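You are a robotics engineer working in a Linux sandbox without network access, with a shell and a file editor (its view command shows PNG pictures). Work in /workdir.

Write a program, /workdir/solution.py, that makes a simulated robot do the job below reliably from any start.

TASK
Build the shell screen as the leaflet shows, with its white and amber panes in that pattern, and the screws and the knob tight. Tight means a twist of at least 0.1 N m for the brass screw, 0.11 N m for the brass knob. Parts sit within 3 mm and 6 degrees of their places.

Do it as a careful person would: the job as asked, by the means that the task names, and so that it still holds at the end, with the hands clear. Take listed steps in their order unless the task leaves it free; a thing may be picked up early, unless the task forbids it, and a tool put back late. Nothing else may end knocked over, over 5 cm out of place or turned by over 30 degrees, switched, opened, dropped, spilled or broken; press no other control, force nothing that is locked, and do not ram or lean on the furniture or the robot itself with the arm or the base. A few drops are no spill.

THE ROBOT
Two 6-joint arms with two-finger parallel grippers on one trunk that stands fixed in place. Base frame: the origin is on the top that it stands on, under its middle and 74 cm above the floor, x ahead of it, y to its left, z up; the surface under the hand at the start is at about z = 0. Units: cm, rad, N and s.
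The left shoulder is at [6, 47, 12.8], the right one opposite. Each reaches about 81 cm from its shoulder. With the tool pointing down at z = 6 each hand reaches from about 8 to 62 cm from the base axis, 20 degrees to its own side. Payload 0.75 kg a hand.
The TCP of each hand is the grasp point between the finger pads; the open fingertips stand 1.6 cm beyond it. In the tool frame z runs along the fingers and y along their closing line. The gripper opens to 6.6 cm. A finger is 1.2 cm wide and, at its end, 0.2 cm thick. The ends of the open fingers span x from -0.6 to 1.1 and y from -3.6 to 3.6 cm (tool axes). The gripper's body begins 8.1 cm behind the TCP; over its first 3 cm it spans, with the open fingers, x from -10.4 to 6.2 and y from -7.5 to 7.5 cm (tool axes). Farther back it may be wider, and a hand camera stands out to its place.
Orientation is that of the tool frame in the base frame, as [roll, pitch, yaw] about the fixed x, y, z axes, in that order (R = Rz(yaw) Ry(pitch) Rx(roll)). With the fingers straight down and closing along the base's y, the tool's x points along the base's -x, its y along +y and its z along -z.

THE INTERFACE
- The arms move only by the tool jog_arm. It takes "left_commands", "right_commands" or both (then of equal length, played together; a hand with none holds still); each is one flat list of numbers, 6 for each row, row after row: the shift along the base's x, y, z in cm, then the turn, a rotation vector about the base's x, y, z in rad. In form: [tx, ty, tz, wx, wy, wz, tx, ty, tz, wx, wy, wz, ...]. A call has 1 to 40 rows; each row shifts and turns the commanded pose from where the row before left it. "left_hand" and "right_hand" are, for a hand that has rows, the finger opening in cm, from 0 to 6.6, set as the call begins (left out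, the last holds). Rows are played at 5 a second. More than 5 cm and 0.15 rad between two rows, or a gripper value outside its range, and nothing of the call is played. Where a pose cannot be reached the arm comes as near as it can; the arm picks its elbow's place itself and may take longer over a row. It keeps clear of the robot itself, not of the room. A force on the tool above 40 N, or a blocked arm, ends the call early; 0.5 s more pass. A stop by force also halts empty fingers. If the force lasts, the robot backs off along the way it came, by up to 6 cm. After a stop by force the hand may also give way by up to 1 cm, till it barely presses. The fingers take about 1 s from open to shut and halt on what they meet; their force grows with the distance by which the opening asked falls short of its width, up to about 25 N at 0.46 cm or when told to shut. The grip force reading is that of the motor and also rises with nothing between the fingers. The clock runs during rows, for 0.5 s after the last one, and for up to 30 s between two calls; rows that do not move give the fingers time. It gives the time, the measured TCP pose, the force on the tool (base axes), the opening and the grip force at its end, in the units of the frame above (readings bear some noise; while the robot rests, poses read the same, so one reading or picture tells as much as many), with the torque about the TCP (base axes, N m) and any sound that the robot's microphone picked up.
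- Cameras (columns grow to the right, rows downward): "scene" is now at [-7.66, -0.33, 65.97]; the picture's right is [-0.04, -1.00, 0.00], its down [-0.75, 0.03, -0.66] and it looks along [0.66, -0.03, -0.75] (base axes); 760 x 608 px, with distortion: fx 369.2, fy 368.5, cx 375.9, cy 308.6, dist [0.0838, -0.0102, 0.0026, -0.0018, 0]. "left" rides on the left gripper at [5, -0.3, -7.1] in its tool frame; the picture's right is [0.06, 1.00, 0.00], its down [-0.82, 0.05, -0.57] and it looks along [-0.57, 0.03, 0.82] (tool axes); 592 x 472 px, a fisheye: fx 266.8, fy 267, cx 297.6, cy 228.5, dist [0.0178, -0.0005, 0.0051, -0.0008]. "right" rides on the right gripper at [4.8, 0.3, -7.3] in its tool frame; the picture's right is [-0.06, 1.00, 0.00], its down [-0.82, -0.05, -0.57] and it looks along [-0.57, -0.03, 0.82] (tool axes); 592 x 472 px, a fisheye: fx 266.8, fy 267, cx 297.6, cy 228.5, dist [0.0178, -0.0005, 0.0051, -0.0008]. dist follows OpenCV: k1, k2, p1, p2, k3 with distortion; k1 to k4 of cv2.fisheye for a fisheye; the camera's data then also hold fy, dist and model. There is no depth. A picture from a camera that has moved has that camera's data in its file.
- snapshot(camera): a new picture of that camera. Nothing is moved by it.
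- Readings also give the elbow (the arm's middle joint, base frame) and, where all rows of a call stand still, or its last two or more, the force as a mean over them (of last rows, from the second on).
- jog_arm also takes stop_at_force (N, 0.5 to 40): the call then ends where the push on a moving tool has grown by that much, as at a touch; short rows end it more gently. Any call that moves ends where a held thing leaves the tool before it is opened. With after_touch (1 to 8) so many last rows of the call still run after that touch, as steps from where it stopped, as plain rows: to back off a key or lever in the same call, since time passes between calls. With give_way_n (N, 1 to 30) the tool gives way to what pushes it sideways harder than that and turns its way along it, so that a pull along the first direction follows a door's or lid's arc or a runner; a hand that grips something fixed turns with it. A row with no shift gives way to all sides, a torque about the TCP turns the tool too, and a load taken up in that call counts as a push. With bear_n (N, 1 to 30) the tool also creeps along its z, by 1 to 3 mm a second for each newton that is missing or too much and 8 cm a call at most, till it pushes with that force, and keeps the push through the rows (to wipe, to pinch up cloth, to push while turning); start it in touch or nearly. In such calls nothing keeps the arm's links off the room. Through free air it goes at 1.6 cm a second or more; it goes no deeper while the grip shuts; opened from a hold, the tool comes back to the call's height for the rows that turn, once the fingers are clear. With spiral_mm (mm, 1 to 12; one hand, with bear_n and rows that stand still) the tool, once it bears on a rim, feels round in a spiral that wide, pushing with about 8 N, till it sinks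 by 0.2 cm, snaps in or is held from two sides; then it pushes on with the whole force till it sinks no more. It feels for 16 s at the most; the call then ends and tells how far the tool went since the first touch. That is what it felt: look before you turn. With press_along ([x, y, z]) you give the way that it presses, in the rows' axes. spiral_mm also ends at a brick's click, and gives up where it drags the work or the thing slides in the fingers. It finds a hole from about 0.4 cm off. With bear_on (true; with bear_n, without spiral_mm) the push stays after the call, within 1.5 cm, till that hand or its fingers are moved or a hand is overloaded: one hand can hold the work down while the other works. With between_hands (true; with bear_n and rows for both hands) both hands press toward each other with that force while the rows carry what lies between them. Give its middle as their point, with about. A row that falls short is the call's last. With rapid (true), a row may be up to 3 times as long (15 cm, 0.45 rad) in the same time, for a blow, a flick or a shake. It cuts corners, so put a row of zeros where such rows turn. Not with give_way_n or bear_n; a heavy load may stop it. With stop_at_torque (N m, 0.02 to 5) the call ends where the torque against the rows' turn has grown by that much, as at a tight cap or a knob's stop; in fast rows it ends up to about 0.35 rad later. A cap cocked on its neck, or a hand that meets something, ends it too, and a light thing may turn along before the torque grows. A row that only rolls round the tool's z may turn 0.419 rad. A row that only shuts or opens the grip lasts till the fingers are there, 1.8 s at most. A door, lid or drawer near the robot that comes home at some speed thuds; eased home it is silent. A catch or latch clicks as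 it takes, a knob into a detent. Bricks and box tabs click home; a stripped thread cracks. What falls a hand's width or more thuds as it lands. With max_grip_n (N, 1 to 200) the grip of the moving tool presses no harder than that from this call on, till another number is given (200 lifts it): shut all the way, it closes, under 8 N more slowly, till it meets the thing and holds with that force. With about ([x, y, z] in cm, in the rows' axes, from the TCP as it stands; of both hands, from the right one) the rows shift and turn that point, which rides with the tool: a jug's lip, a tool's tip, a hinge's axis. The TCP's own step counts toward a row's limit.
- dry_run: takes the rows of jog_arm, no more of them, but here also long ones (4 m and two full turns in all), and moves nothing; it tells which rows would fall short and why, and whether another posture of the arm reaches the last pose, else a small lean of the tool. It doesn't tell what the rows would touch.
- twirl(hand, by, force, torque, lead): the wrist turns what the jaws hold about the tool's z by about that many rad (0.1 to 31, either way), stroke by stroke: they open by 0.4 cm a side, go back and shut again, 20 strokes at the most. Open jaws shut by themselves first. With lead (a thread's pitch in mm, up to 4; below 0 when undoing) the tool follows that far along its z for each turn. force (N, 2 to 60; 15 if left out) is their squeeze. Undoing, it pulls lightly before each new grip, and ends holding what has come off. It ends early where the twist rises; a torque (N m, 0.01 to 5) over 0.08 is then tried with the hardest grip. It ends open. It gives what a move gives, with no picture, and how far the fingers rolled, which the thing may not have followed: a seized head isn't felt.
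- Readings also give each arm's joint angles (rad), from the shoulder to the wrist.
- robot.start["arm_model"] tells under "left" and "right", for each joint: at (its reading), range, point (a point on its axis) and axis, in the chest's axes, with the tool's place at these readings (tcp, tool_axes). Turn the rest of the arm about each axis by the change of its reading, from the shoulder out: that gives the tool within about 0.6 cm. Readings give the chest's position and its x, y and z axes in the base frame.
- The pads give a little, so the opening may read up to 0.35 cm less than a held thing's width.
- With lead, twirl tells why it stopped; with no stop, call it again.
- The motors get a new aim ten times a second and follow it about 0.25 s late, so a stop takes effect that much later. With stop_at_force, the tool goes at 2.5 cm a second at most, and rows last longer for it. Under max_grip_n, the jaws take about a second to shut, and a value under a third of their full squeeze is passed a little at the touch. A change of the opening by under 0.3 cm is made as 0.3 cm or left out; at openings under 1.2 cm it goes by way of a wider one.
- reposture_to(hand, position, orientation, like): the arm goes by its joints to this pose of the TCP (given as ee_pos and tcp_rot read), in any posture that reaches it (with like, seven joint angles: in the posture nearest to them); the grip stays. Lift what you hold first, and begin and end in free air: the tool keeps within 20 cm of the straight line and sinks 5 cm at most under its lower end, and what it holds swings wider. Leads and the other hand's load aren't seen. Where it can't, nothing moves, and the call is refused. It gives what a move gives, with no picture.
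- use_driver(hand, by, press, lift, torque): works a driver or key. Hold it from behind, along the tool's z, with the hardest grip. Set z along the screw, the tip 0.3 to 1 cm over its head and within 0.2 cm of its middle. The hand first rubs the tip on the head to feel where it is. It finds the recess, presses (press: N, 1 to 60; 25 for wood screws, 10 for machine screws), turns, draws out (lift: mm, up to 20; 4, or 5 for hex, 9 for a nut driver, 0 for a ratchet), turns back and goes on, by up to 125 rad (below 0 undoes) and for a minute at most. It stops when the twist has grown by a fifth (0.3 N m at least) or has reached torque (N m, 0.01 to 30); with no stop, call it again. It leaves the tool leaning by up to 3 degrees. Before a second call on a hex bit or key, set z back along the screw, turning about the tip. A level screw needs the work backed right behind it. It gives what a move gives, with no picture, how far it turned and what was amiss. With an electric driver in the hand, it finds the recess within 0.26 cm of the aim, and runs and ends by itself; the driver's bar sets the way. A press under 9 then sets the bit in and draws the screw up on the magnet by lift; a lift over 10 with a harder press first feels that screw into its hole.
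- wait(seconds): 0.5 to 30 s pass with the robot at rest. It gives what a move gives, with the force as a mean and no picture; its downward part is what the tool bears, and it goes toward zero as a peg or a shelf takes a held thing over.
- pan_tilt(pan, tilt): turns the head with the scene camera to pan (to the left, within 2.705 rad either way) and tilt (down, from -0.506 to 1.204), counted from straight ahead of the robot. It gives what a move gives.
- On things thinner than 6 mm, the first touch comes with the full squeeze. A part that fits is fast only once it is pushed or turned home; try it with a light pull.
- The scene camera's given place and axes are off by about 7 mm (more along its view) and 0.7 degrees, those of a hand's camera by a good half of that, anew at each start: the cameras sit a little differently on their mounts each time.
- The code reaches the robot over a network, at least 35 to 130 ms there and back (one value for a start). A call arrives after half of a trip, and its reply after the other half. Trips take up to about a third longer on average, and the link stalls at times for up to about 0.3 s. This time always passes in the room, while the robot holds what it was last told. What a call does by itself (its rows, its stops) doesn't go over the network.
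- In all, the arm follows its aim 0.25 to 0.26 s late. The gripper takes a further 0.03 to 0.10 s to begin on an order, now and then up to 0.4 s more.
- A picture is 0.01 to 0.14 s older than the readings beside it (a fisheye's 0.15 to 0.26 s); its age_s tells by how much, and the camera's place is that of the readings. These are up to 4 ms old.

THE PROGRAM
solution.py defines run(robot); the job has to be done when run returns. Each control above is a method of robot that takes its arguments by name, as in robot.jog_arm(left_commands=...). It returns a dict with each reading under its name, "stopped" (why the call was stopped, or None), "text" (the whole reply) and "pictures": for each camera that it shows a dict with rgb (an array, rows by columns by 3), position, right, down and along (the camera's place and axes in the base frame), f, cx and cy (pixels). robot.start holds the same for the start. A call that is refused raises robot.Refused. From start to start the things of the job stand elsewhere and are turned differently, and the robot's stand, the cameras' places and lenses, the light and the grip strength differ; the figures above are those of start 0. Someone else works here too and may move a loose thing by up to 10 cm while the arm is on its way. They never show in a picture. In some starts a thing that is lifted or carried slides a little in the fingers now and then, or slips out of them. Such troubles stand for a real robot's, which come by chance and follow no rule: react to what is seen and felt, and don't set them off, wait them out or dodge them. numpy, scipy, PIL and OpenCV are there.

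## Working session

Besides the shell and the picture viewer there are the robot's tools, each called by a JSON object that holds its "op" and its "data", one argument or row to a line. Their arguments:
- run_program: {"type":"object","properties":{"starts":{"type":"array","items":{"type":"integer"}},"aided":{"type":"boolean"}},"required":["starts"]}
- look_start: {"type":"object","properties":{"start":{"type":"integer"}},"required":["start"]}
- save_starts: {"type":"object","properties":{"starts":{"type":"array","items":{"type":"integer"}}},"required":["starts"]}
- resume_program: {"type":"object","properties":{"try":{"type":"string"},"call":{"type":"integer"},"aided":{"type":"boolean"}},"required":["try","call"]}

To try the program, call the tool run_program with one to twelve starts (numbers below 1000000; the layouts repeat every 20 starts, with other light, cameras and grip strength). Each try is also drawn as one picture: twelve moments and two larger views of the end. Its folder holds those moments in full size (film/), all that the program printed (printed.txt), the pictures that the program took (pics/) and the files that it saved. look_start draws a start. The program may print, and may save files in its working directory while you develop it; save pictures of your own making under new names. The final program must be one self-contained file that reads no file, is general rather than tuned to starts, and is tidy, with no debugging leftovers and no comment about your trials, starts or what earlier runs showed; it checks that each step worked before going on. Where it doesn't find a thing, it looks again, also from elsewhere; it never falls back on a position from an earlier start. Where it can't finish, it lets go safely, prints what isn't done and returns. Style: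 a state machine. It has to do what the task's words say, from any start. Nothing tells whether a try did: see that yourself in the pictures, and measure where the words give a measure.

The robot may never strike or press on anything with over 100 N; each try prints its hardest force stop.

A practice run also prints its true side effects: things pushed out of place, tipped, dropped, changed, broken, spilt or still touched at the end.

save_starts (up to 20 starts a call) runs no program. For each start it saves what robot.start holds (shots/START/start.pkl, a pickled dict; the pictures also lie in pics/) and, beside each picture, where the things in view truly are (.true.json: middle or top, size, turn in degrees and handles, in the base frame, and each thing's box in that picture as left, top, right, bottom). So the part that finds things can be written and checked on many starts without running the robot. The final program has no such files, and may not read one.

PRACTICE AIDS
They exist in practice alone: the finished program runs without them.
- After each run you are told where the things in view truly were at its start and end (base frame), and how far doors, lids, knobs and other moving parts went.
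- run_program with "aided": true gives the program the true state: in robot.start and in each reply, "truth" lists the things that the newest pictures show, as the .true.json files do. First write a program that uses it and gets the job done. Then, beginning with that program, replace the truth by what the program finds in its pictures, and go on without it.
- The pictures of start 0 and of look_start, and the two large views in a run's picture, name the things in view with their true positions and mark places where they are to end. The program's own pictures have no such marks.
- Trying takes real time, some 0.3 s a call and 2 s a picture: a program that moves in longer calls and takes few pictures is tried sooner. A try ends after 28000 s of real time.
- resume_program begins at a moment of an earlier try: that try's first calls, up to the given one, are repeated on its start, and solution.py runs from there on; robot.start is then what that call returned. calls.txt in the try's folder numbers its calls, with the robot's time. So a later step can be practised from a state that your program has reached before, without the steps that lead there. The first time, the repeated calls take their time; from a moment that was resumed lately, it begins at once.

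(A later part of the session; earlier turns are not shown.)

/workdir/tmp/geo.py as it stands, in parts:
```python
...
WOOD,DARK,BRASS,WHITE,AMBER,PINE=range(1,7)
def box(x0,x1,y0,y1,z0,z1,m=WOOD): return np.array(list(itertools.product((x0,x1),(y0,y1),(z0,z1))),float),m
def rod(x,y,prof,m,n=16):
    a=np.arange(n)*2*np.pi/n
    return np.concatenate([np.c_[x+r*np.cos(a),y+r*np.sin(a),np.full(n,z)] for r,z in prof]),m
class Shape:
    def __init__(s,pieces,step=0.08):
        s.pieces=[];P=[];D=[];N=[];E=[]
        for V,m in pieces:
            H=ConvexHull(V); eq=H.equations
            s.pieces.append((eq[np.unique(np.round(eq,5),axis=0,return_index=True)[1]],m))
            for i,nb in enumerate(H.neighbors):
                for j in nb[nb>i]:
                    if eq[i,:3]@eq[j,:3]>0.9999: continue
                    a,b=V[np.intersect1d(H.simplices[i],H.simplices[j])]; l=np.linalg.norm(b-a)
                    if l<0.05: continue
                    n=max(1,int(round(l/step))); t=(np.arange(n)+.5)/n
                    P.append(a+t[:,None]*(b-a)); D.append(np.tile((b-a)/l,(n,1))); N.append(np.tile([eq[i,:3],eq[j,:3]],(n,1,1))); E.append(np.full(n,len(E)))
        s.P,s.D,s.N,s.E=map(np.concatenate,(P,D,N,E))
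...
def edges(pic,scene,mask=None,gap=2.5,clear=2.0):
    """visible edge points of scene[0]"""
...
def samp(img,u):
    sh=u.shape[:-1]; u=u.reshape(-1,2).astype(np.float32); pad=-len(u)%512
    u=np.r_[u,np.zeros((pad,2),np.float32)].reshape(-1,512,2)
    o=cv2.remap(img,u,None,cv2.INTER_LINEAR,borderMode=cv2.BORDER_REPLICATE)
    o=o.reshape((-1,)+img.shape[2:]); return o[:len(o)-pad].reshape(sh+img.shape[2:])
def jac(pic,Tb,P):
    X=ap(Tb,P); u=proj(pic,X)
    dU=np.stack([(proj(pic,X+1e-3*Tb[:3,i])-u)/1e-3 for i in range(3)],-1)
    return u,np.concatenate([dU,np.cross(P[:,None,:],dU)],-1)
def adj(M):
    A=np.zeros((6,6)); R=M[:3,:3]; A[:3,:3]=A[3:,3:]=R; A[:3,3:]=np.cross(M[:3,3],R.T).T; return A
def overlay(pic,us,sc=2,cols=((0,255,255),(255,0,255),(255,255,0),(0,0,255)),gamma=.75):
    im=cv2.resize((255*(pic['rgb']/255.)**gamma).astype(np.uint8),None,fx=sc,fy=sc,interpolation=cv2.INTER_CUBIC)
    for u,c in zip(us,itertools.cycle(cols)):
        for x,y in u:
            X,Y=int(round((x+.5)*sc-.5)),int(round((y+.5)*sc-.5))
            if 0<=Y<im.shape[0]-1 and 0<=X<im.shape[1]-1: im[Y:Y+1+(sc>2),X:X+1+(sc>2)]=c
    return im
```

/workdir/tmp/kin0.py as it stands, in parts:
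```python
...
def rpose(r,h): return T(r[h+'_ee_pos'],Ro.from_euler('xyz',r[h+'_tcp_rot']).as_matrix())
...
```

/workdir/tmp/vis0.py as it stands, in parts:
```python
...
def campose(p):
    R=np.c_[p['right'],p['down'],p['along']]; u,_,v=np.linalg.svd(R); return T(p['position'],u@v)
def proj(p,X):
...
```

View /workdir/tmp/a.png

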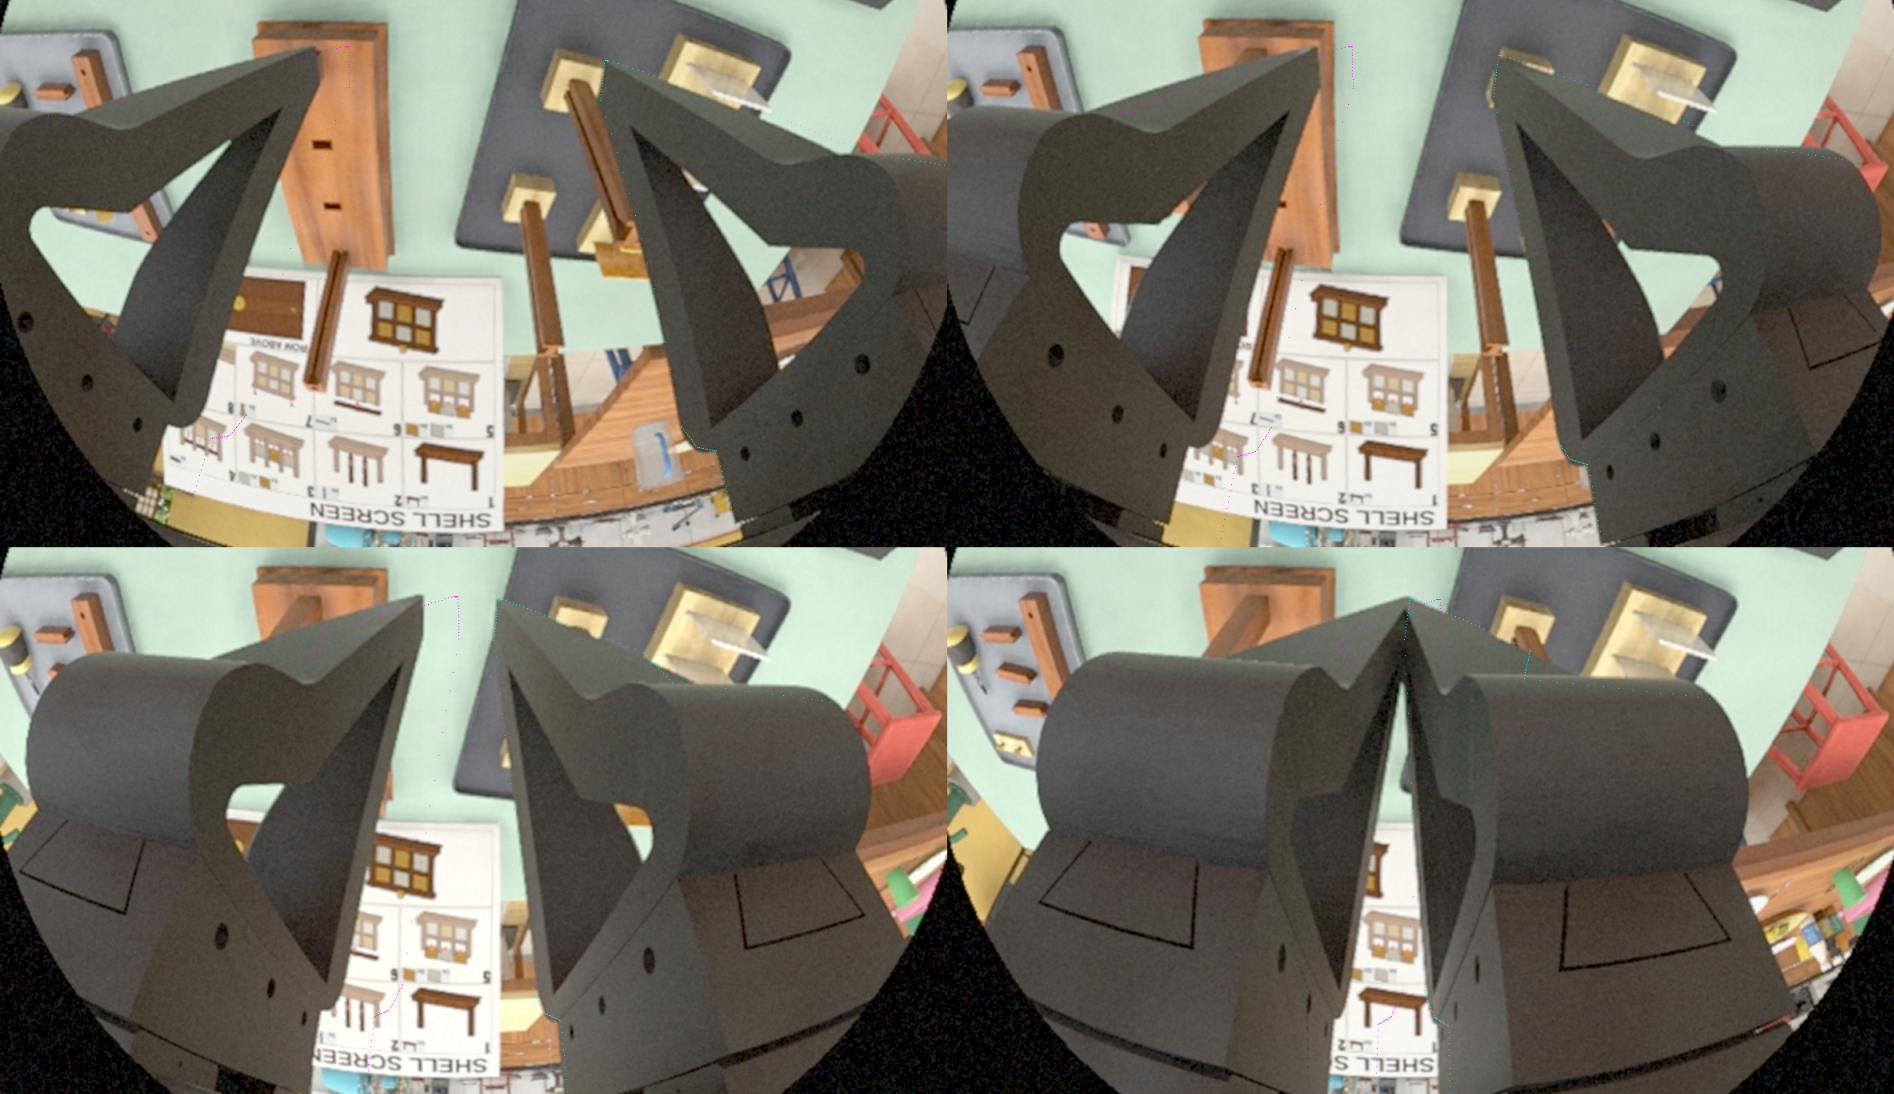

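```bash
cd /workdir/tmp; cat >> geo.py <<'EOF'
def sig(x): return 1/(1+np.exp(-np.clip(x,-30,30)))
def coarse(pic,P,nr,pmap,Tb,cov,n0=3000,sigmas=(4,3,2,1.5,1),seed=0):
    """P: outline points, nr: outward normals in the picture"""
    rng=np.random.default_rng(seed)
    u,J=jac(pic,Tb,P); Jn=np.einsum('ni,nij->nj',nr,J); Li=np.linalg.inv(cov)
    d=rng.multivariate_normal(np.zeros(6),cov,n0); d[0]=0
    for s in sigmas:
        m=cv2.GaussianBlur(pmap,(0,0),s*.6)
        U=u+np.einsum('nij,kj->kni',J,d)
        sc=(samp(m,U-s*nr)*(1-samp(m,U+s*nr))).mean(1)-0.004*np.einsum('ki,ij,kj->k',d,Li,d)
        o=np.argsort(-sc)[:24]; best=d[o[0]],sc[o[0]]
        C=np.linalg.inv(4*Li+Jn.T@Jn/len(P)/(s*.45)**2)
        d=np.r_[d[o],np.repeat(d[o],40,0)+rng.multivariate_normal(np.zeros(6),C,960)]
    return Tb@ex(best[0]),best[1]
def profile(img,u,nr,L):
    t=np.arange(-L-2,L+2.01,.5); tg=np.c_[nr[:,1],-nr[:,0]]
    U=u[:,None]+t[None,:,None]*nr[:,None]
    I=(samp(img,U)+samp(img,U+tg[:,None])+samp(img,U-tg[:,None]))/3
    a,b=I[:,:-8],I[:,8:]
    g=np.linalg.norm(I[:,6:-2]-I[:,2:-6],axis=2)
    return t[4:-4],g,a,b
def peak(t,g,score,sd):
    s=np.where((g[:,1:-1]>=g[:,:-2])&(g[:,1:-1]>g[:,2:]),score[:,1:-1],0)
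    k=(s*np.exp(-.5*(t[1:-1]/sd)**2)).argmax(1)+1; i=np.arange(len(g))
    a,b,c=g[i,k-1],g[i,k],g[i,k+1]
    return t[k]+.25*np.clip((a-c)/np.minimum(a-2*b+c,-1e-6),-1,1),s[i,k-1]
def normals(pic,Tb,P,D):
    u=proj(pic,ap(Tb,P)); tg=proj(pic,ap(Tb,P+.01*D))-u; tg/=np.linalg.norm(tg,axis=1)[:,None]+1e-12
    return u,np.c_[-tg[:,1],tg[:,0]]
EOF
cat > fing2.py <<'EOF'
from geo import *
np.set_printoptions(precision=2,suppress=True,linewidth=170)
V0=np.array([[3.4,2.4,-4.6],[3.4,.6,-4.5],[2.7,1.2,-2.6],[2.1,.55,-.4],[1.56,-.25,1.88],[1.56,-.34,1.88],[.75,-.41,1.39],[-1.53,.16,-5.16],[-1.45,.3,-5.6],[-1.21,.47,-5.79],[-1.21,.47,-7]])+[0,.4,0]
V0=V0[[2,3,5,6,7,9,10]]
SEG=[(0,1,0,1),(1,2,0,.95),(2,3,.1,.9),(3,4,.03,.95),(5,6,.1,.7)]
def pts(V,w):
    P=[];D=[];S=[]
    for sg in (1,-1):
        W=(V+[0,w/2,0])*[1,sg,1]
        for (a,b,t0,t1),n in zip(SEG,(14,20,8,50,8)):
            t=np.linspace(t0,t1,n)[:,None]
            P.append(W[a]+t*(W[b]-W[a])); D.append(np.tile((W[b]-W[a])/np.linalg.norm(W[b]-W[a])*sg,(n,1)))
    return np.concatenate(P),np.concatenate(D)
def fness(c):
    c=c.astype(np.float32); mx=c.max(-1); mn=c.min(-1)
    return sig((75-mx)/10)*sig((0.45-(mx-mn)/(mx+8))/0.08)
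views=[];cams={}
for n,c,r,s in pickle.load(open('../runs/003_start0/log.pkl','rb'))[:6]: views.append(((0,c),r['pictures'][c],s[c+'_gripper_width'],s))
for k in range(20):
    s=pickle.load(open(f'../shots/{k}/start.pkl','rb'))
    for c in('left','right'): views.append(((k,c),s['pictures'][c],s[c+'_gripper_width'],s))
nom={}
for key,pic,w,s in views:
    if key in cams: continue
    C=inv(rpose(s,key[1]))@campose(pic); nom[key]=inv(C)
    P,D=pts(V0,w); u,nr=normals(pic,inv(C),P,D)
    cams[key],sc=coarse(pic,P,nr,fness(pic['rgb']),inv(C),np.diag([.4**2]*3+[.01**2]*3),sigmas=(8,5,3,2,1))
keys=list(cams); V=V0.copy()
for it,L in enumerate((6,4,3,2)):
    obs=[]
    for key,pic,w,s in views:
        P,D=pts(V,w); u,nr=normals(pic,cams[key],P,D)
        t,g,a,b=profile(pic['rgb'].astype(np.float32),u,nr,L)
        d,q=peak(t,g,np.minimum(g/40,1)*fness(a)*(b.sum(-1)>a.sum(-1)),L)
        obs.append((u+d[:,None]*nr,nr,q>.4))
    def f(x):
        Vn=V+x[:21].reshape(-1,3); r=[x[:21]/.3]
        Cs={k:cams[k]@ex(x[21+6*i:27+6*i]) for i,k in enumerate(keys)}
        for k in keys: r.append(lg(inv(Cs[k])@nom[k])[3:]/.007); r.append((inv(Cs[k])[:3,3]-inv(nom[k])[:3,3])/.25)
        for (key,pic,w,s),(m,nr,ok) in zip(views,obs):
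            e=((proj(pic,ap(Cs[key],pts(Vn,w)[0]))-m)*nr).sum(1)[ok]/.5; r.append(np.sign(e)*np.sqrt(np.log1p(e*e))*.7)
        return np.concatenate(r)
    x=np.zeros(21+6*len(keys))
    for _ in range(3):
        r0=f(x); J=np.array([(f(x+1e-5*e)-r0)/1e-5 for e in np.eye(len(x))]).T; x-=np.linalg.lstsq(J,r0,rcond=None)[0]
    V=V+x[:21].reshape(-1,3); cams={k:cams[k]@ex(x[21+6*i:27+6*i]) for i,k in enumerate(keys)}
    print(it,np.sqrt(np.mean(f(x*0)**2)))
print(V)
E=np.array([np.r_[inv(cams[k])[:3,3]-inv(nom[k])[:3,3],np.degrees(lg(inv(cams[k])@nom[k])[3:])] for k in keys])
print(E[:10]); print(E.mean(0),E.std(0))
for h in('left','right'): print(h,np.mean([inv(cams[k]) for k in keys if k[1]==h],0),np.std([inv(cams[k])[:3,3] for k in keys if k[1]==h],0))
pickle.dump((V,cams),open('fing.pkl','wb'))
out=[overlay(pic,[proj(pic,ap(cams[key],pts(V,w)[0]))],1,gamma=.5) for key,pic,w,s in [views[i] for i in(0,3,5,7,12,17)]]
cv2.imwrite('a.png',np.vstack([np.hstack(out[:3]),np.hstack(out[3:])])[...,::-1])
EOF
time python3 fing2.py
```

```text
0 0.8569129577746883
1 0.5306110155781949
2 0.4564034518700495
3 0.3305033168073397
[[ 1.66  1.84 -2.47]
 [ 1.19  0.79 -0.07]
 [ 0.89  0.02  1.53]
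 [-0.11 -0.01  1.45]
 [-2.1   0.55 -3.95]
 [-1.84  0.77 -5.75]
 [-1.9   0.79 -6.91]]
[[-0.79  0.34 -0.24 -0.2   0.25 -0.37]
 [ 0.14  0.47  0.44 -0.15 -0.44  0.24]
 [-0.3  -0.14  0.4  -0.32  0.06 -0.02]
 [-0.02 -0.16  0.11 -0.04 -0.03  0.08]
 [ 0.55 -0.41 -0.07 -0.19  0.    0.18]
 [-0.52  0.05  0.17 -0.18  0.21  0.  ]
 [ 1.7   0.    0.39  0.1   0.61 -0.14]
 [-0.27  0.08 -0.29  0.03  0.17 -0.5 ]
 [ 0.07  0.01 -0.14 -0.33  0.09 -0.09]
 [ 0.69  0.34 -1.37  0.5  -0.41 -0.4 ]]
[-0.    0.08 -0.   -0.1  -0.   -0.07] [0.5  0.2  0.36 0.24 0.26 0.24]
left [[ 0.06 -0.82 -0.57  4.74]
 [ 1.    0.05  0.04 -0.27]
 [-0.   -0.57  0.82 -7.22]
 [ 0.    0.    0.    1.  ]] [0.57 0.19 0.28]
right [[-0.06 -0.82 -0.57  4.82]
 [ 1.   -0.05 -0.03  0.43]
 [-0.   -0.58  0.82 -7.47]
 [ 0.    0.    0.    1.  ]] [0.35 0.17 0.39]
real	0m39.900s
user	0m41.614s
sys	0m0.389s
```

View /workdir/tmp/a.png

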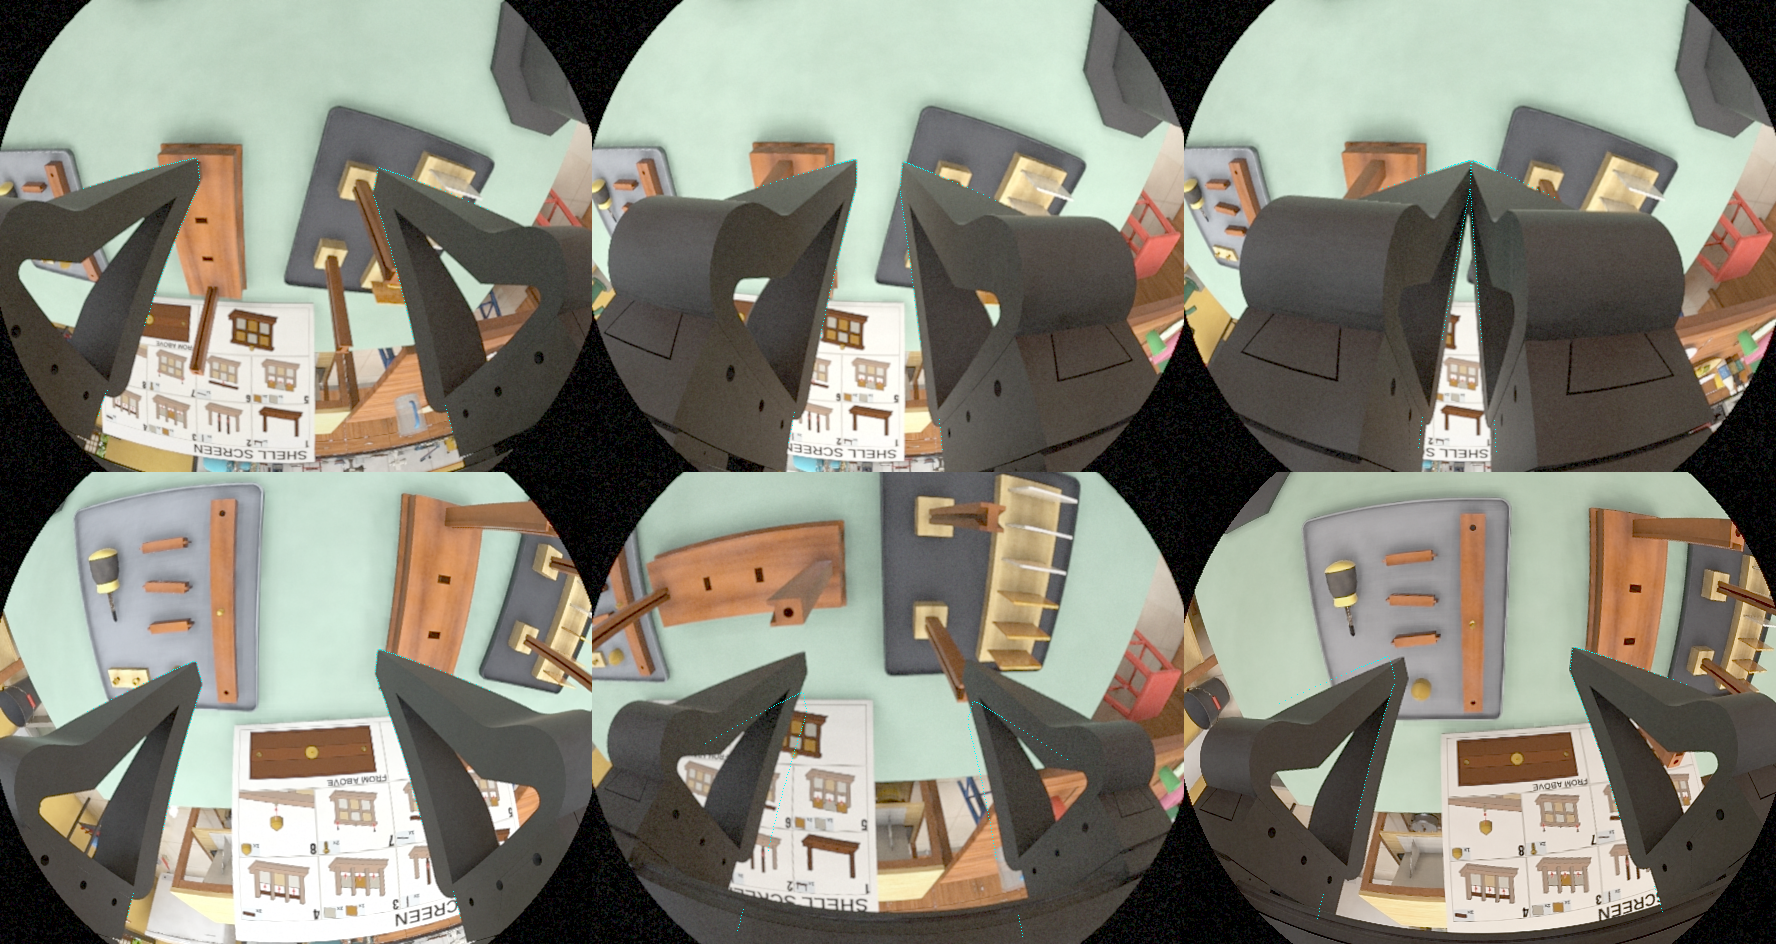

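```bash
cd /workdir/tmp; cat >> geo.py <<'EOF'
def coarse(pic,P,nr,pmap,Tb,cov,n0=3000,sigmas=(4,3,2,1.5,1),seed=0):
    rng=np.random.default_rng(seed)
    u,J=jac(pic,Tb,P); Jn=np.einsum('ni,nij->nj',nr,J); Li=np.linalg.inv(cov)
    d=rng.multivariate_normal(np.zeros(6),cov,n0); d[0]=0
    for s in sigmas:
        m=cv2.GaussianBlur(pmap,(0,0),s*.6)
        R=Tb[:3,:3]@Ro.from_rotvec(d[:,3:]).as_matrix()
        U=proj(pic,(P@R.transpose(0,2,1)+ap(Tb,d[:,:3])[:,None]).astype(np.float32))
        sc=(samp(m,U-s*nr)*(1-samp(m,U+s*nr))).mean(1)-0.004*np.einsum('ki,ij,kj->k',d,Li,d)
        o=np.argsort(-sc)[:24]; best=d[o[0]],sc[o[0]]
        C=np.linalg.inv(4*Li+Jn.T@Jn/len(P)/(s*.45)**2)
        d=np.r_[d[o],np.repeat(d[o],40,0)+rng.multivariate_normal(np.zeros(6),C,960)]
    return Tb@ex(best[0]),best[1]
a_=np.arange(12)*np.pi/6
FING=[np.array([(.89,0,1.56),(-.13,0,1.5),(1.19,.79,-.07),(1.66,1.84,-2.47),(-2.1,.55,-3.95),(-2.35,.65,-5.0),(1.9,2.4,-4.5)]),
 np.array([(1.85+.85*np.cos(t),y,-5.05+.85*np.sin(t)) for t in a_ for y in(.75,3.1)]+[(x,y,z) for x in(-1.9,2.2) for y in(.77,3.1) for z in(-5.7,-7.5)])]
def finger_mask(pic,Ttool,w,grow=4):
    m=np.zeros(pic['rgb'].shape[:2],np.uint8)
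    for V in FING:
        for sg in(1,-1):
            W=(V+[0,w/2,0])*[1,sg,1]; t=np.linspace(0,1,6)[:,None,None,None]
            X=(W[:,None]*t+W[None]*(1-t)).reshape(-1,3)
            cv2.fillConvexPoly(m,cv2.convexHull(proj(pic,ap(Ttool,X)).round().astype(np.int32)),1)
    yy,xx=np.indices(m.shape); m[np.hypot(xx-pic['cx'],yy-pic['cy'])>296]=1
    return cv2.dilate(m,cv2.getStructuringElement(cv2.MORPH_ELLIPSE,(2*grow+1,)*2))>0
def woodness(c):
    c=c.astype(np.float32); r,g,b=c[...,0],c[...,1],c[...,2]
    return sig(((r-g)/(r+g+16)-.19)/.035)
def measure(pic,e,Tb,L):
    u,nr=normals(pic,Tb,e['P'],e['D'])
    t,g,a,b=profile(pic['rgb'].astype(np.float32),u,nr,L)
    M,Z=e['M'],e['Z']; wa,wb=woodness(a),woodness(b)
    f=lambda m,w:np.where(m[:,None]==WOOD,.1+.9*w,np.where(m[:,None]==0,1-.7*w,1))
    s=g/(g+20)*f(M[:,0],wa)*f(M[:,1],wb)
    br=np.where(M==DARK,-2,Z); d=np.where((M>0).all(1),br[:,1]-br[:,0],0)[:,None]
    s*=np.where(np.abs(d)>.5,(b.sum(-1)-a.sum(-1))*d>0,1)
    d,q=peak(t,g,s,L*.7)
    return u+d[:,None]*nr,nr,q
def refine(pic,e,Tb,T0,cov,Ls=(4,3,2)):
    Li=np.linalg.inv(cov)
    for L in Ls:
        m,nr,q=measure(pic,e,Tb,L)
        for _ in range(4):
            u,J=jac(pic,Tb,e['P']); Jn=np.einsum('ni,nij->nj',nr,J); r=((m-u)*nr).sum(1)
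            w=q*np.where(e['free'],1,.3)/(1+(r/(L*.3))**2)
            H=Li+Jn.T@(Jn*w[:,None]); Tb=Tb@ex(np.linalg.solve(H,Jn.T@(w*r)-Li@lg(inv(T0)@Tb)))
    return Tb,np.linalg.inv(H),(m,nr,q,r)
def armcov(Tb,st=.8,sr=.06):
    A=adj(inv(Tb)); return A@np.diag([st**2]*3+[sr**2]*3)@A.T
def locate(pic,sh,T0,cov,mask,others=(),pm=woodness,mat=WOOD):
    e=edges(pic,[(sh,T0)]+list(others),mask,gap=4)
    k=(e['M']==mat).sum(1)==1; k&=((e['M']==0)|(e['M']==DARK)).any(1)
    nr=e['n'][k]*np.where(e['M'][k,0]==mat,1,-1)[:,None]
    Tb,sc=coarse(pic,e['P'][k],nr,pm(pic['rgb']),T0,cov)
    D=Tb@inv(T0)
    e=edges(pic,[(sh,Tb)]+[(a,D@b) for a,b in others],mask)
    Tb,C,o=refine(pic,e,Tb,T0,cov)
    return Tb,C,e,o,sc
def load(run):
    return [(n,c,r['pictures'][c],s,r.get('truth')) for n,c,r,s in pickle.load(open(f'/workdir/runs/{run}/log.pkl','rb'))]
def bundle(make,par,views,its=4,free=None,verbose=True):
    """views: list of [pic,mask,Tb,T0,cov]; make(par)->pieces"""
    free=free or list(par)
    for it in range(its):
        sh=Shape(make(par)); dP=[]
        H=np.eye(len(free))/.3**2; gv=np.zeros(len(free)); rs=[]; keep=[]
        Vs=[np.concatenate([v for v,m in make(par)])]+[np.concatenate([v for v,m in make({**par,k:par[k]+1e-3})]) for k in free]
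        off=np.cumsum([0]+[len(v) for v,m in make(par)])
        for v in views:
            pic,mask,Tb,T0,cov=v
            e=edges(pic,[(sh,Tb)],mask)
            Tb,C,(m,nr,q,r)=refine(pic,e,Tb,T0,cov,(3,2) if it<2 else (2,)); v[2]=Tb
            u,J=jac(pic,Tb,e['P']); Jn=np.einsum('ni,nij->nj',nr,J)
            # motion of each edge point with each parameter: that of the nearest collinear vertices
            Jp=np.zeros((len(u),len(free)))
            for E in np.unique(e['E']):
                k=e['E']==E; pi,a,b=sh.ends[E]; a+=off[pi]; b+=off[pi]
                t=np.linalg.norm(e['P'][k]-Vs[0][a],axis=1)/np.linalg.norm(Vs[0][b]-Vs[0][a])
                for j in range(len(free)):
                    dv=(Vs[j+1]-Vs[0])/1e-3; Jp[k,j]=((dv[a]*(1-t[:,None])+dv[b]*t[:,None])*Jn[k,:3]).sum(1)
            w=q*np.where(e['free'],1,.3)/(1+(r/(1.5 if it<2 else .7))**2)
            B=Jp.T@(Jn*w[:,None]); H+=Jp.T@(Jp*w[:,None])-B@C@B.T; gv+=Jp.T@(w*r); rs.append(r[q>.3]); keep.append((e,m,q,u))
        d=np.linalg.solve(H,gv)
        for k,x in zip(free,d): par[k]+=x
        print(it,'median |r|',np.round(np.median(np.abs(np.concatenate(rs))),3))
    print({k:(round(float(par[k]),3),round(float(s),3)) for k,s in zip(free,np.sqrt(np.diag(np.linalg.inv(H))))})
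    return keep
EOF
python3 - <<'EOF'
s=open('geo.py').read()
s=s.replace("s.pieces=[];P=[]","s.ends=[];s.pieces=[];P=[]").replace("a,b=V[np.intersect1d(H.simplices[i],H.simplices[j])]; l=","ia,ib=np.intersect1d(H.simplices[i],H.simplices[j]); a,b=V[ia],V[ib]; l=").replace("E.append(np.full(n,len(E)))","E.append(np.full(n,len(E))); s.ends.append((len(s.pieces)-1,ia,ib))")
open('geo.py','w').write(s)
EOF
cat > mframe.py <<'EOF'
from geo import *
np.set_printoptions(precision=2,suppress=True,linewidth=170)
V,cams=pickle.load(open('fing.pkl','rb'))
par=dict(bx=12.5,by=4.5,bz=3.0,px=12.,py=5.,pz=.6,e0=9.5,e1=11.5,ey=.8,gd=.45,gw=.2,gm=.55,fz=.8,mx=3.4,mw=.48,ml=.78,hx=10.7,hr=.28)
def cheek(x0,x1,s,p,z0,z1):
    return np.array([(x,s*y,z) for x in(x0,x1) for y,z in((p['ey'],z0),(p['gw'],z0),(p['gw'],z1-p['fz']),(p['gm'],z1),(p['ey'],z1))]),WOOD
def make(p):
    o=[box(-p['bx'],p['bx'],-p['by'],p['by'],p['pz'],p['bz']),box(-p['px'],p['px'],-p['py'],p['py'],0,p['pz'])]
    for s in(1,-1):
        o.append(box(s*(p['e0']+p['gd']),s*p['e1'],-p['ey'],p['ey'],p['bz'],16.8))
        o+=[cheek(s*p['e0'],s*(p['e0']+p['gd']),k,p,p['bz'],16.8) for k in(1,-1)]
        o.append(box(s*p['mx']-p['mw'],s*p['mx']+p['mw'],-p['ml'],p['ml'],p['bz']-.01,p['bz']+.002,DARK))
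        o.append(rod(s*p['hx'],0,[(p['hr'],16.79),(p['hr'],16.802)],DARK))
    return o
if __name__=='__main__':
    sh=Shape(make(par)); views=[]; names=[]
    for run,F,ns in(('002_start0',T([34.3,2.7,0],rz(-4)),'frame_side frame_side2 post_top'),('005_start0',T([23.2,4,0],rz(-9)),'after s0 f_side_hi f_side f_low f_diag e_top e_in f_mort x')):
        L=pickle.load(open(f'../runs/{run}/log.pkl','rb'))
        for l in L:
            n,c=l[:2]
            if n not in ns.split(): continue
            pic=l[2]['pictures'][c]; T0=inv(campose(pic))@F; cov=armcov(T0); mask=finger_mask(pic,cams[0,c],6.59)
            Tb,C,e,o,sc=locate(pic,sh,T0,cov,mask); views.append([pic,mask,Tb,T0,cov]); names.append(n)
            d=F@inv(Tb)@inv(campose(pic)); print(n,round(sc,2),np.median(np.abs(o[3])),(F@inv(Tb))[:3,3]-pic['position'],np.degrees(lg(d)[3:]))
    keep=bundle(make,par,views,6)
    out=[]
    for v,k in zip(views,keep):
        im=overlay(v[0],[k[3]],2); im[cv2.resize(v[1].astype(np.uint8),None,fx=2,fy=2)>0]//=2
        out.append(cv2.resize(im[::-1,::-1],None,fx=.4,fy=.4,interpolation=cv2.INTER_AREA))
    out+=[out[0]*0]*(-len(out)%4)
    cv2.imwrite('a.png',np.vstack([np.hstack(out[i:i+4]) for i in range(0,len(out),4)])[...,::-1])
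    pickle.dump((par,names,views),open('mframe.pkl','wb'))
EOF
time python3 mframe.py
```

```text
frame_side 0.47 0.36241303767352445 [-0.68 -0.5   0.65] [ 1.16  2.28 -0.79]
frame_side2 0.5 0.2813999665397439 [-0.5  -0.35  0.14] [ 1.63  2.34 -0.92]
post_top 0.43 0.36283092309482645 [-0.72 -0.33  0.3 ] [ 1.64  2.24 -0.32]
after 0.56 0.24660164335548815 [ 0.48 -0.56 -0.31] [ 0.21 -3.87 -0.77]
s0 0.5 0.48576377580406405 [-0.29 -0.1  -0.35] [ 0.8  -5.28 -0.49]
f_side_hi 0.46 0.3208985330058702 [-0.51 -0.36  0.87] [1.   2.28 0.19]
f_side 0.42 0.47440390891858564 [-0.2  -0.47  0.54] [ 1.72  1.87 -0.38]
f_low 0.4 0.5828946782608362 [-0.4  -0.34  0.4 ] [ 1.17  1.59 -1.03]
f_diag 0.36 0.3174769784707969 [-0.33 -0.83  0.93] [ 1.49  1.13 -1.02]
x 0.53 0.3626336099672608 [-0.69 -0.4   0.98] [ 1.05  1.45 -0.44]
e_top 0.45 0.38820111093483284 [-0.1  -0.24  0.4 ] [1.61 2.28 0.56]
e_in 0.45 0.4575846369464539 [-0.5  -0.18  0.43] [1.82 0.98 0.63]
x 0.52 0.49606304191604444 [-0.35 -0.21  0.62] [0.85 2.49 0.38]
f_mort 0.51 0.6624133393034287 [-0.32 -0.41  0.18] [1.68 2.86 0.04]
0 median |r| 0.279
1 median |r| 0.257
2 median |r| 0.223
3 median |r| 0.351
4 median |r| 0.325
5 median |r| 0.279
{'bx': (12.487, nan), 'by': (4.469, 0.001), 'bz': (3.262, nan), 'px': (11.758, 0.046), 'py': (5.051, 0.005), 'pz': (0.975, nan), 'e0': (9.679, nan), 'e1': (11.786, nan), 'ey': (0.825, 0.004), 'gd': (0.737, 0.027), 'gw': (0.162, 0.007), 'gm': (0.555, 0.016), 'fz': (0.584, 0.097), 'mx': (3.424, 0.006), 'mw': (0.486, 0.006), 'ml': (0.84, 0.008), 'hx': (11.069, nan), 'hr': (0.316, 0.014)}/workdir/tmp/geo.py:188: RuntimeWarning: invalid value encountered in sqrt
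  print({k:(round(float(par[k]),3),round(float(s),3)) for k,s in zip(free,np.sqrt(np.diag(np.linalg.inv(H))))})

real	0m4.140s
user	0m4.141s
sys	0m0.264s
```

```bash
cd /workdir/tmp; python3 - <<'EOF'
s=open('geo.py').read()
s=s.replace("B=Jp.T@(Jn*w[:,None]); H+=Jp.T@(Jp*w[:,None])-B@C@B.T; gv+=Jp.T@(w*r);","r=((m-u)*nr).sum(1); C=np.linalg.inv(np.linalg.inv(cov)+Jn.T@(Jn*w[:,None])); B=Jp.T@(Jn*w[:,None]); H+=Jp.T@(Jp*w[:,None])-B@C@B.T; gv+=Jp.T@(w*r)-B@C@(Jn.T@(w*r));")
open('geo.py','w').write(s)
EOF
sed -i 's/keep=bundle(make,par,views,6)/keep=bundle(make,par,views,8)/' mframe.py; python3 mframe.py | tail -9
```

```text
0 median |r| 0.277
1 median |r| 0.225
2 median |r| 0.211
3 median |r| 0.195
4 median |r| 0.19
5 median |r| 0.184
6 median |r| 0.179
7 median |r| 0.17
{'bx': (12.334, 0.017), 'by': (4.453, 0.007), 'bz': (2.754, 0.012), 'px': (11.749, 0.058), 'py': (5.056, 0.009), 'pz': (0.578, 0.012), 'e0': (9.464, 0.015), 'e1': (11.545, 0.018), 'ey': (0.802, 0.005), 'gd': (0.485, 0.015), 'gw': (0.141, 0.009), 'gm': (0.548, 0.014), 'fz': (1.126, 0.086), 'mx': (3.416, 0.006), 'mw': (0.483, 0.005), 'ml': (0.832, 0.007), 'hx': (10.742, 0.022), 'hr': (0.316, 0.007)}
```

View /workdir/tmp/a.png

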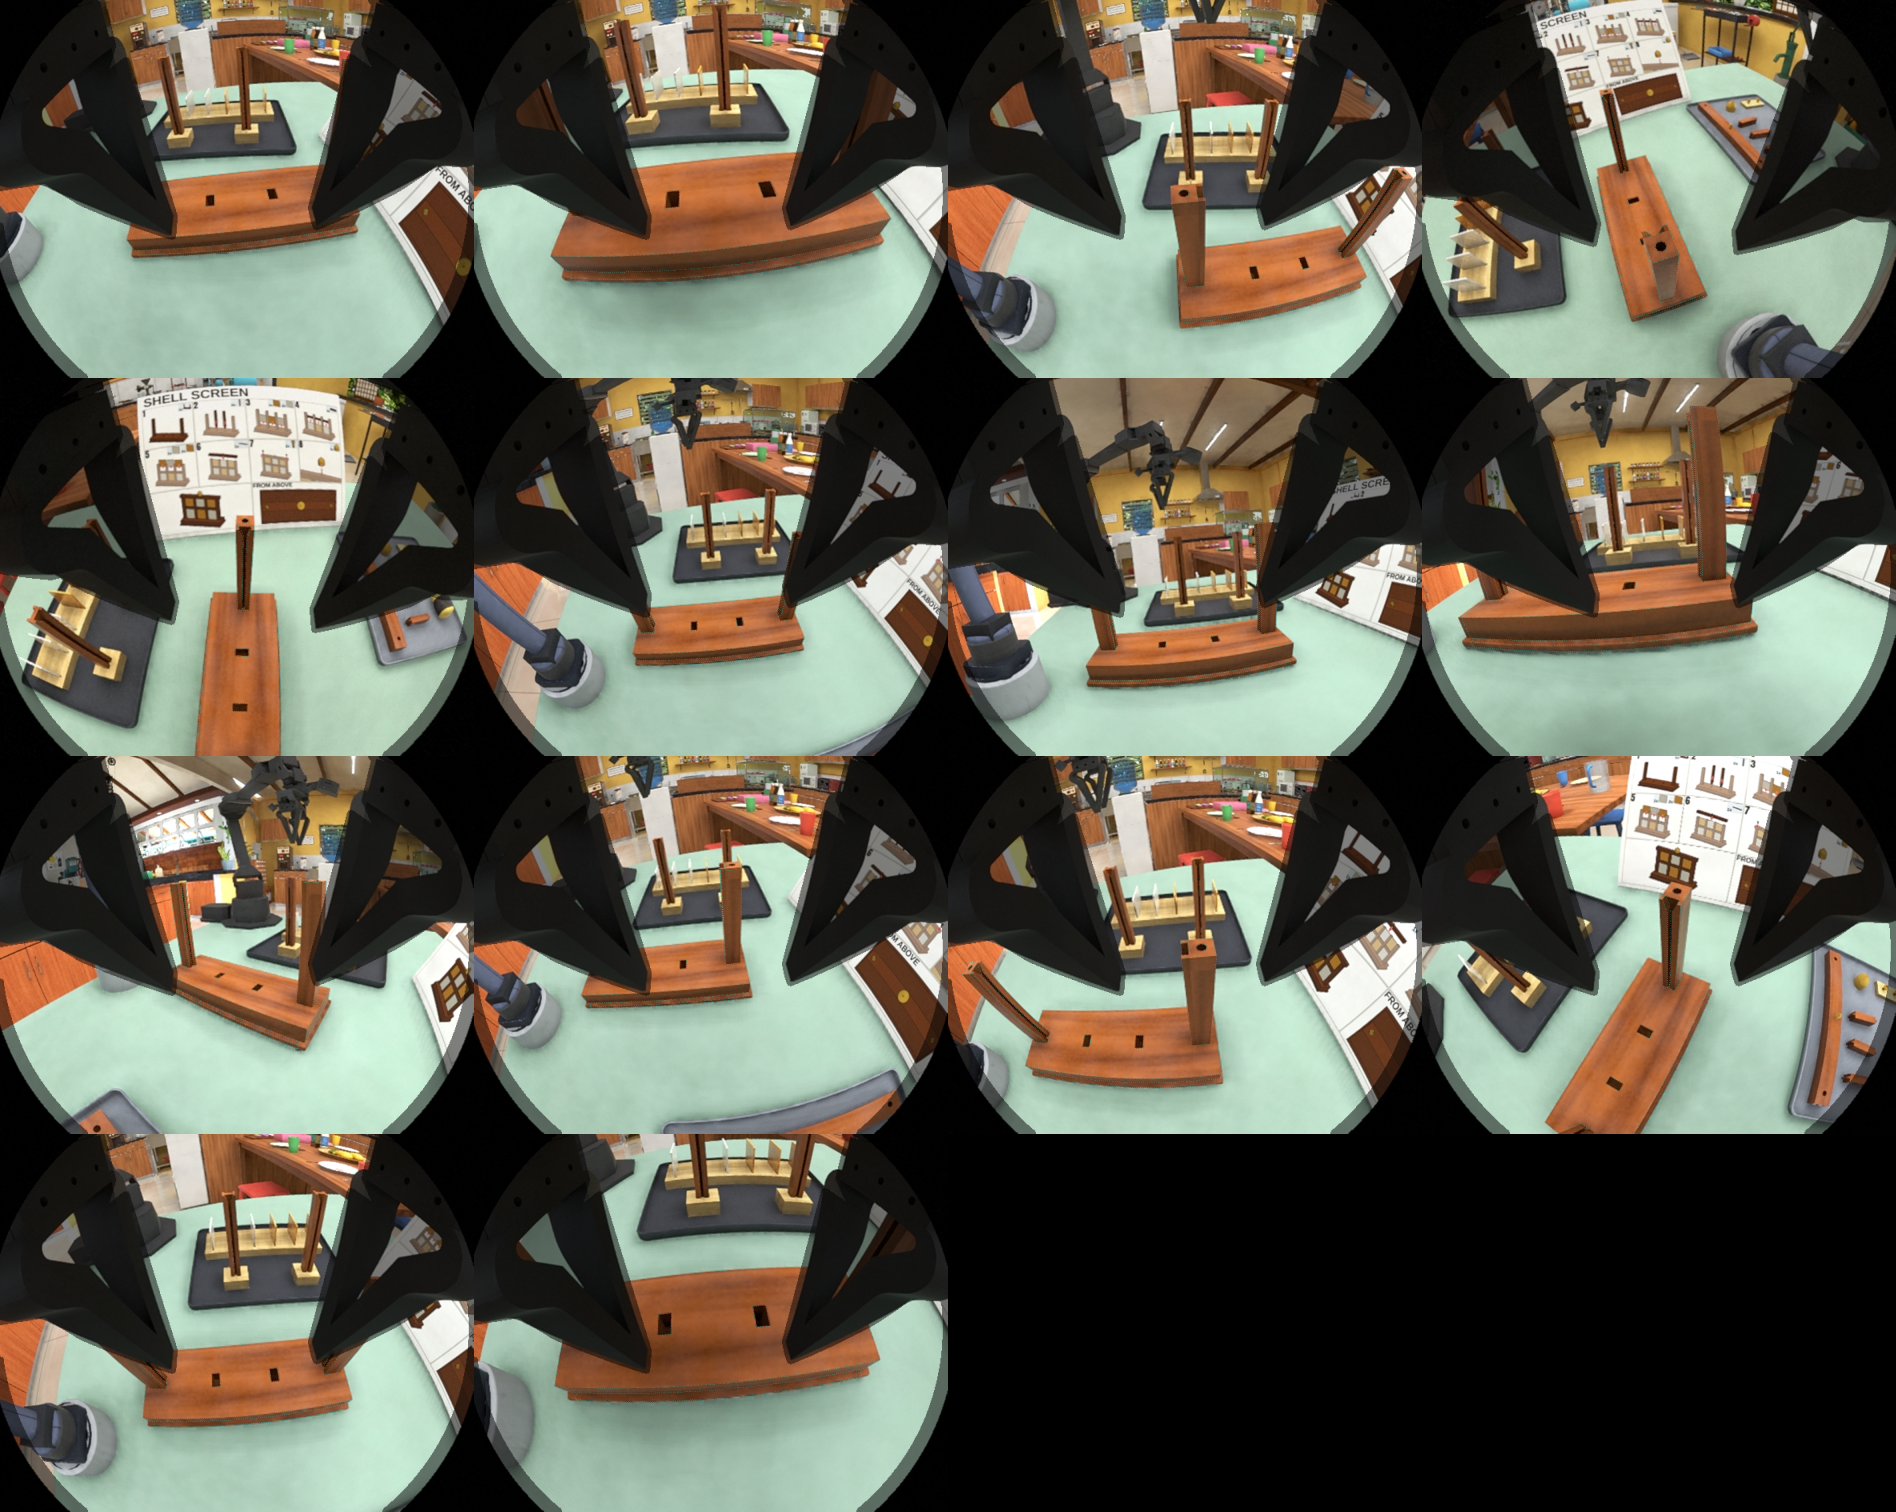

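```bash
cd /workdir/tmp; cat > mframe2.py <<'EOF'
from mframe import *
par,names,views=pickle.load(open('mframe.pkl','rb'))
for _ in range(2): keep=bundle(make,par,views,7)
pickle.dump((par,names,views),open('mframe2.pkl','wb'))
out=[]
for n,(x,y,h) in (('f_low',(80,290,60)),('f_low',(380,280,60)),('f_diag',(375,320,60)),('f_mort',(120,300,60)),('e_top',(312,260,40)),('e_in',(315,185,40)),('e_in',(305,280,50)),('f_mort',(250,237,30))):
    i=names.index(n); sc=240//h; im=overlay(views[i][0],[keep[i][3]],sc)[::-1,::-1]
    out.append(cv2.resize(im[(y-h)*sc:(y+h)*sc,(x-h)*sc:(x+h)*sc],(480,480)))
cv2.imwrite('a.png',np.vstack([np.hstack(out[i:i+4]) for i in range(0,len(out),4)])[...,::-1])
EOF
python3 mframe2.py | grep -v median
```

```text
{'bx': (12.319, 0.015), 'by': (4.466, 0.006), 'bz': (2.707, 0.01), 'px': (11.748, 0.057), 'py': (5.076, 0.008), 'pz': (0.56, 0.011), 'e0': (9.494, 0.014), 'e1': (11.573, 0.016), 'ey': (0.807, 0.004), 'gd': (0.481, 0.016), 'gw': (0.142, 0.008), 'gm': (0.549, 0.014), 'fz': (1.092, 0.089), 'mx': (3.42, 0.006), 'mw': (0.485, 0.005), 'ml': (0.836, 0.007), 'hx': (10.772, 0.02), 'hr': (0.32, 0.007)}
{'bx': (12.319, 0.015), 'by': (4.466, 0.006), 'bz': (2.708, 0.01), 'px': (11.754, 0.056), 'py': (5.076, 0.008), 'pz': (0.561, 0.011), 'e0': (9.494, 0.014), 'e1': (11.574, 0.016), 'ey': (0.807, 0.004), 'gd': (0.489, 0.016), 'gw': (0.142, 0.008), 'gm': (0.548, 0.014), 'fz': (1.113, 0.088), 'mx': (3.42, 0.006), 'mw': (0.485, 0.005), 'ml': (0.835, 0.007), 'hx': (10.773, 0.02), 'hr': (0.319, 0.007)}
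```

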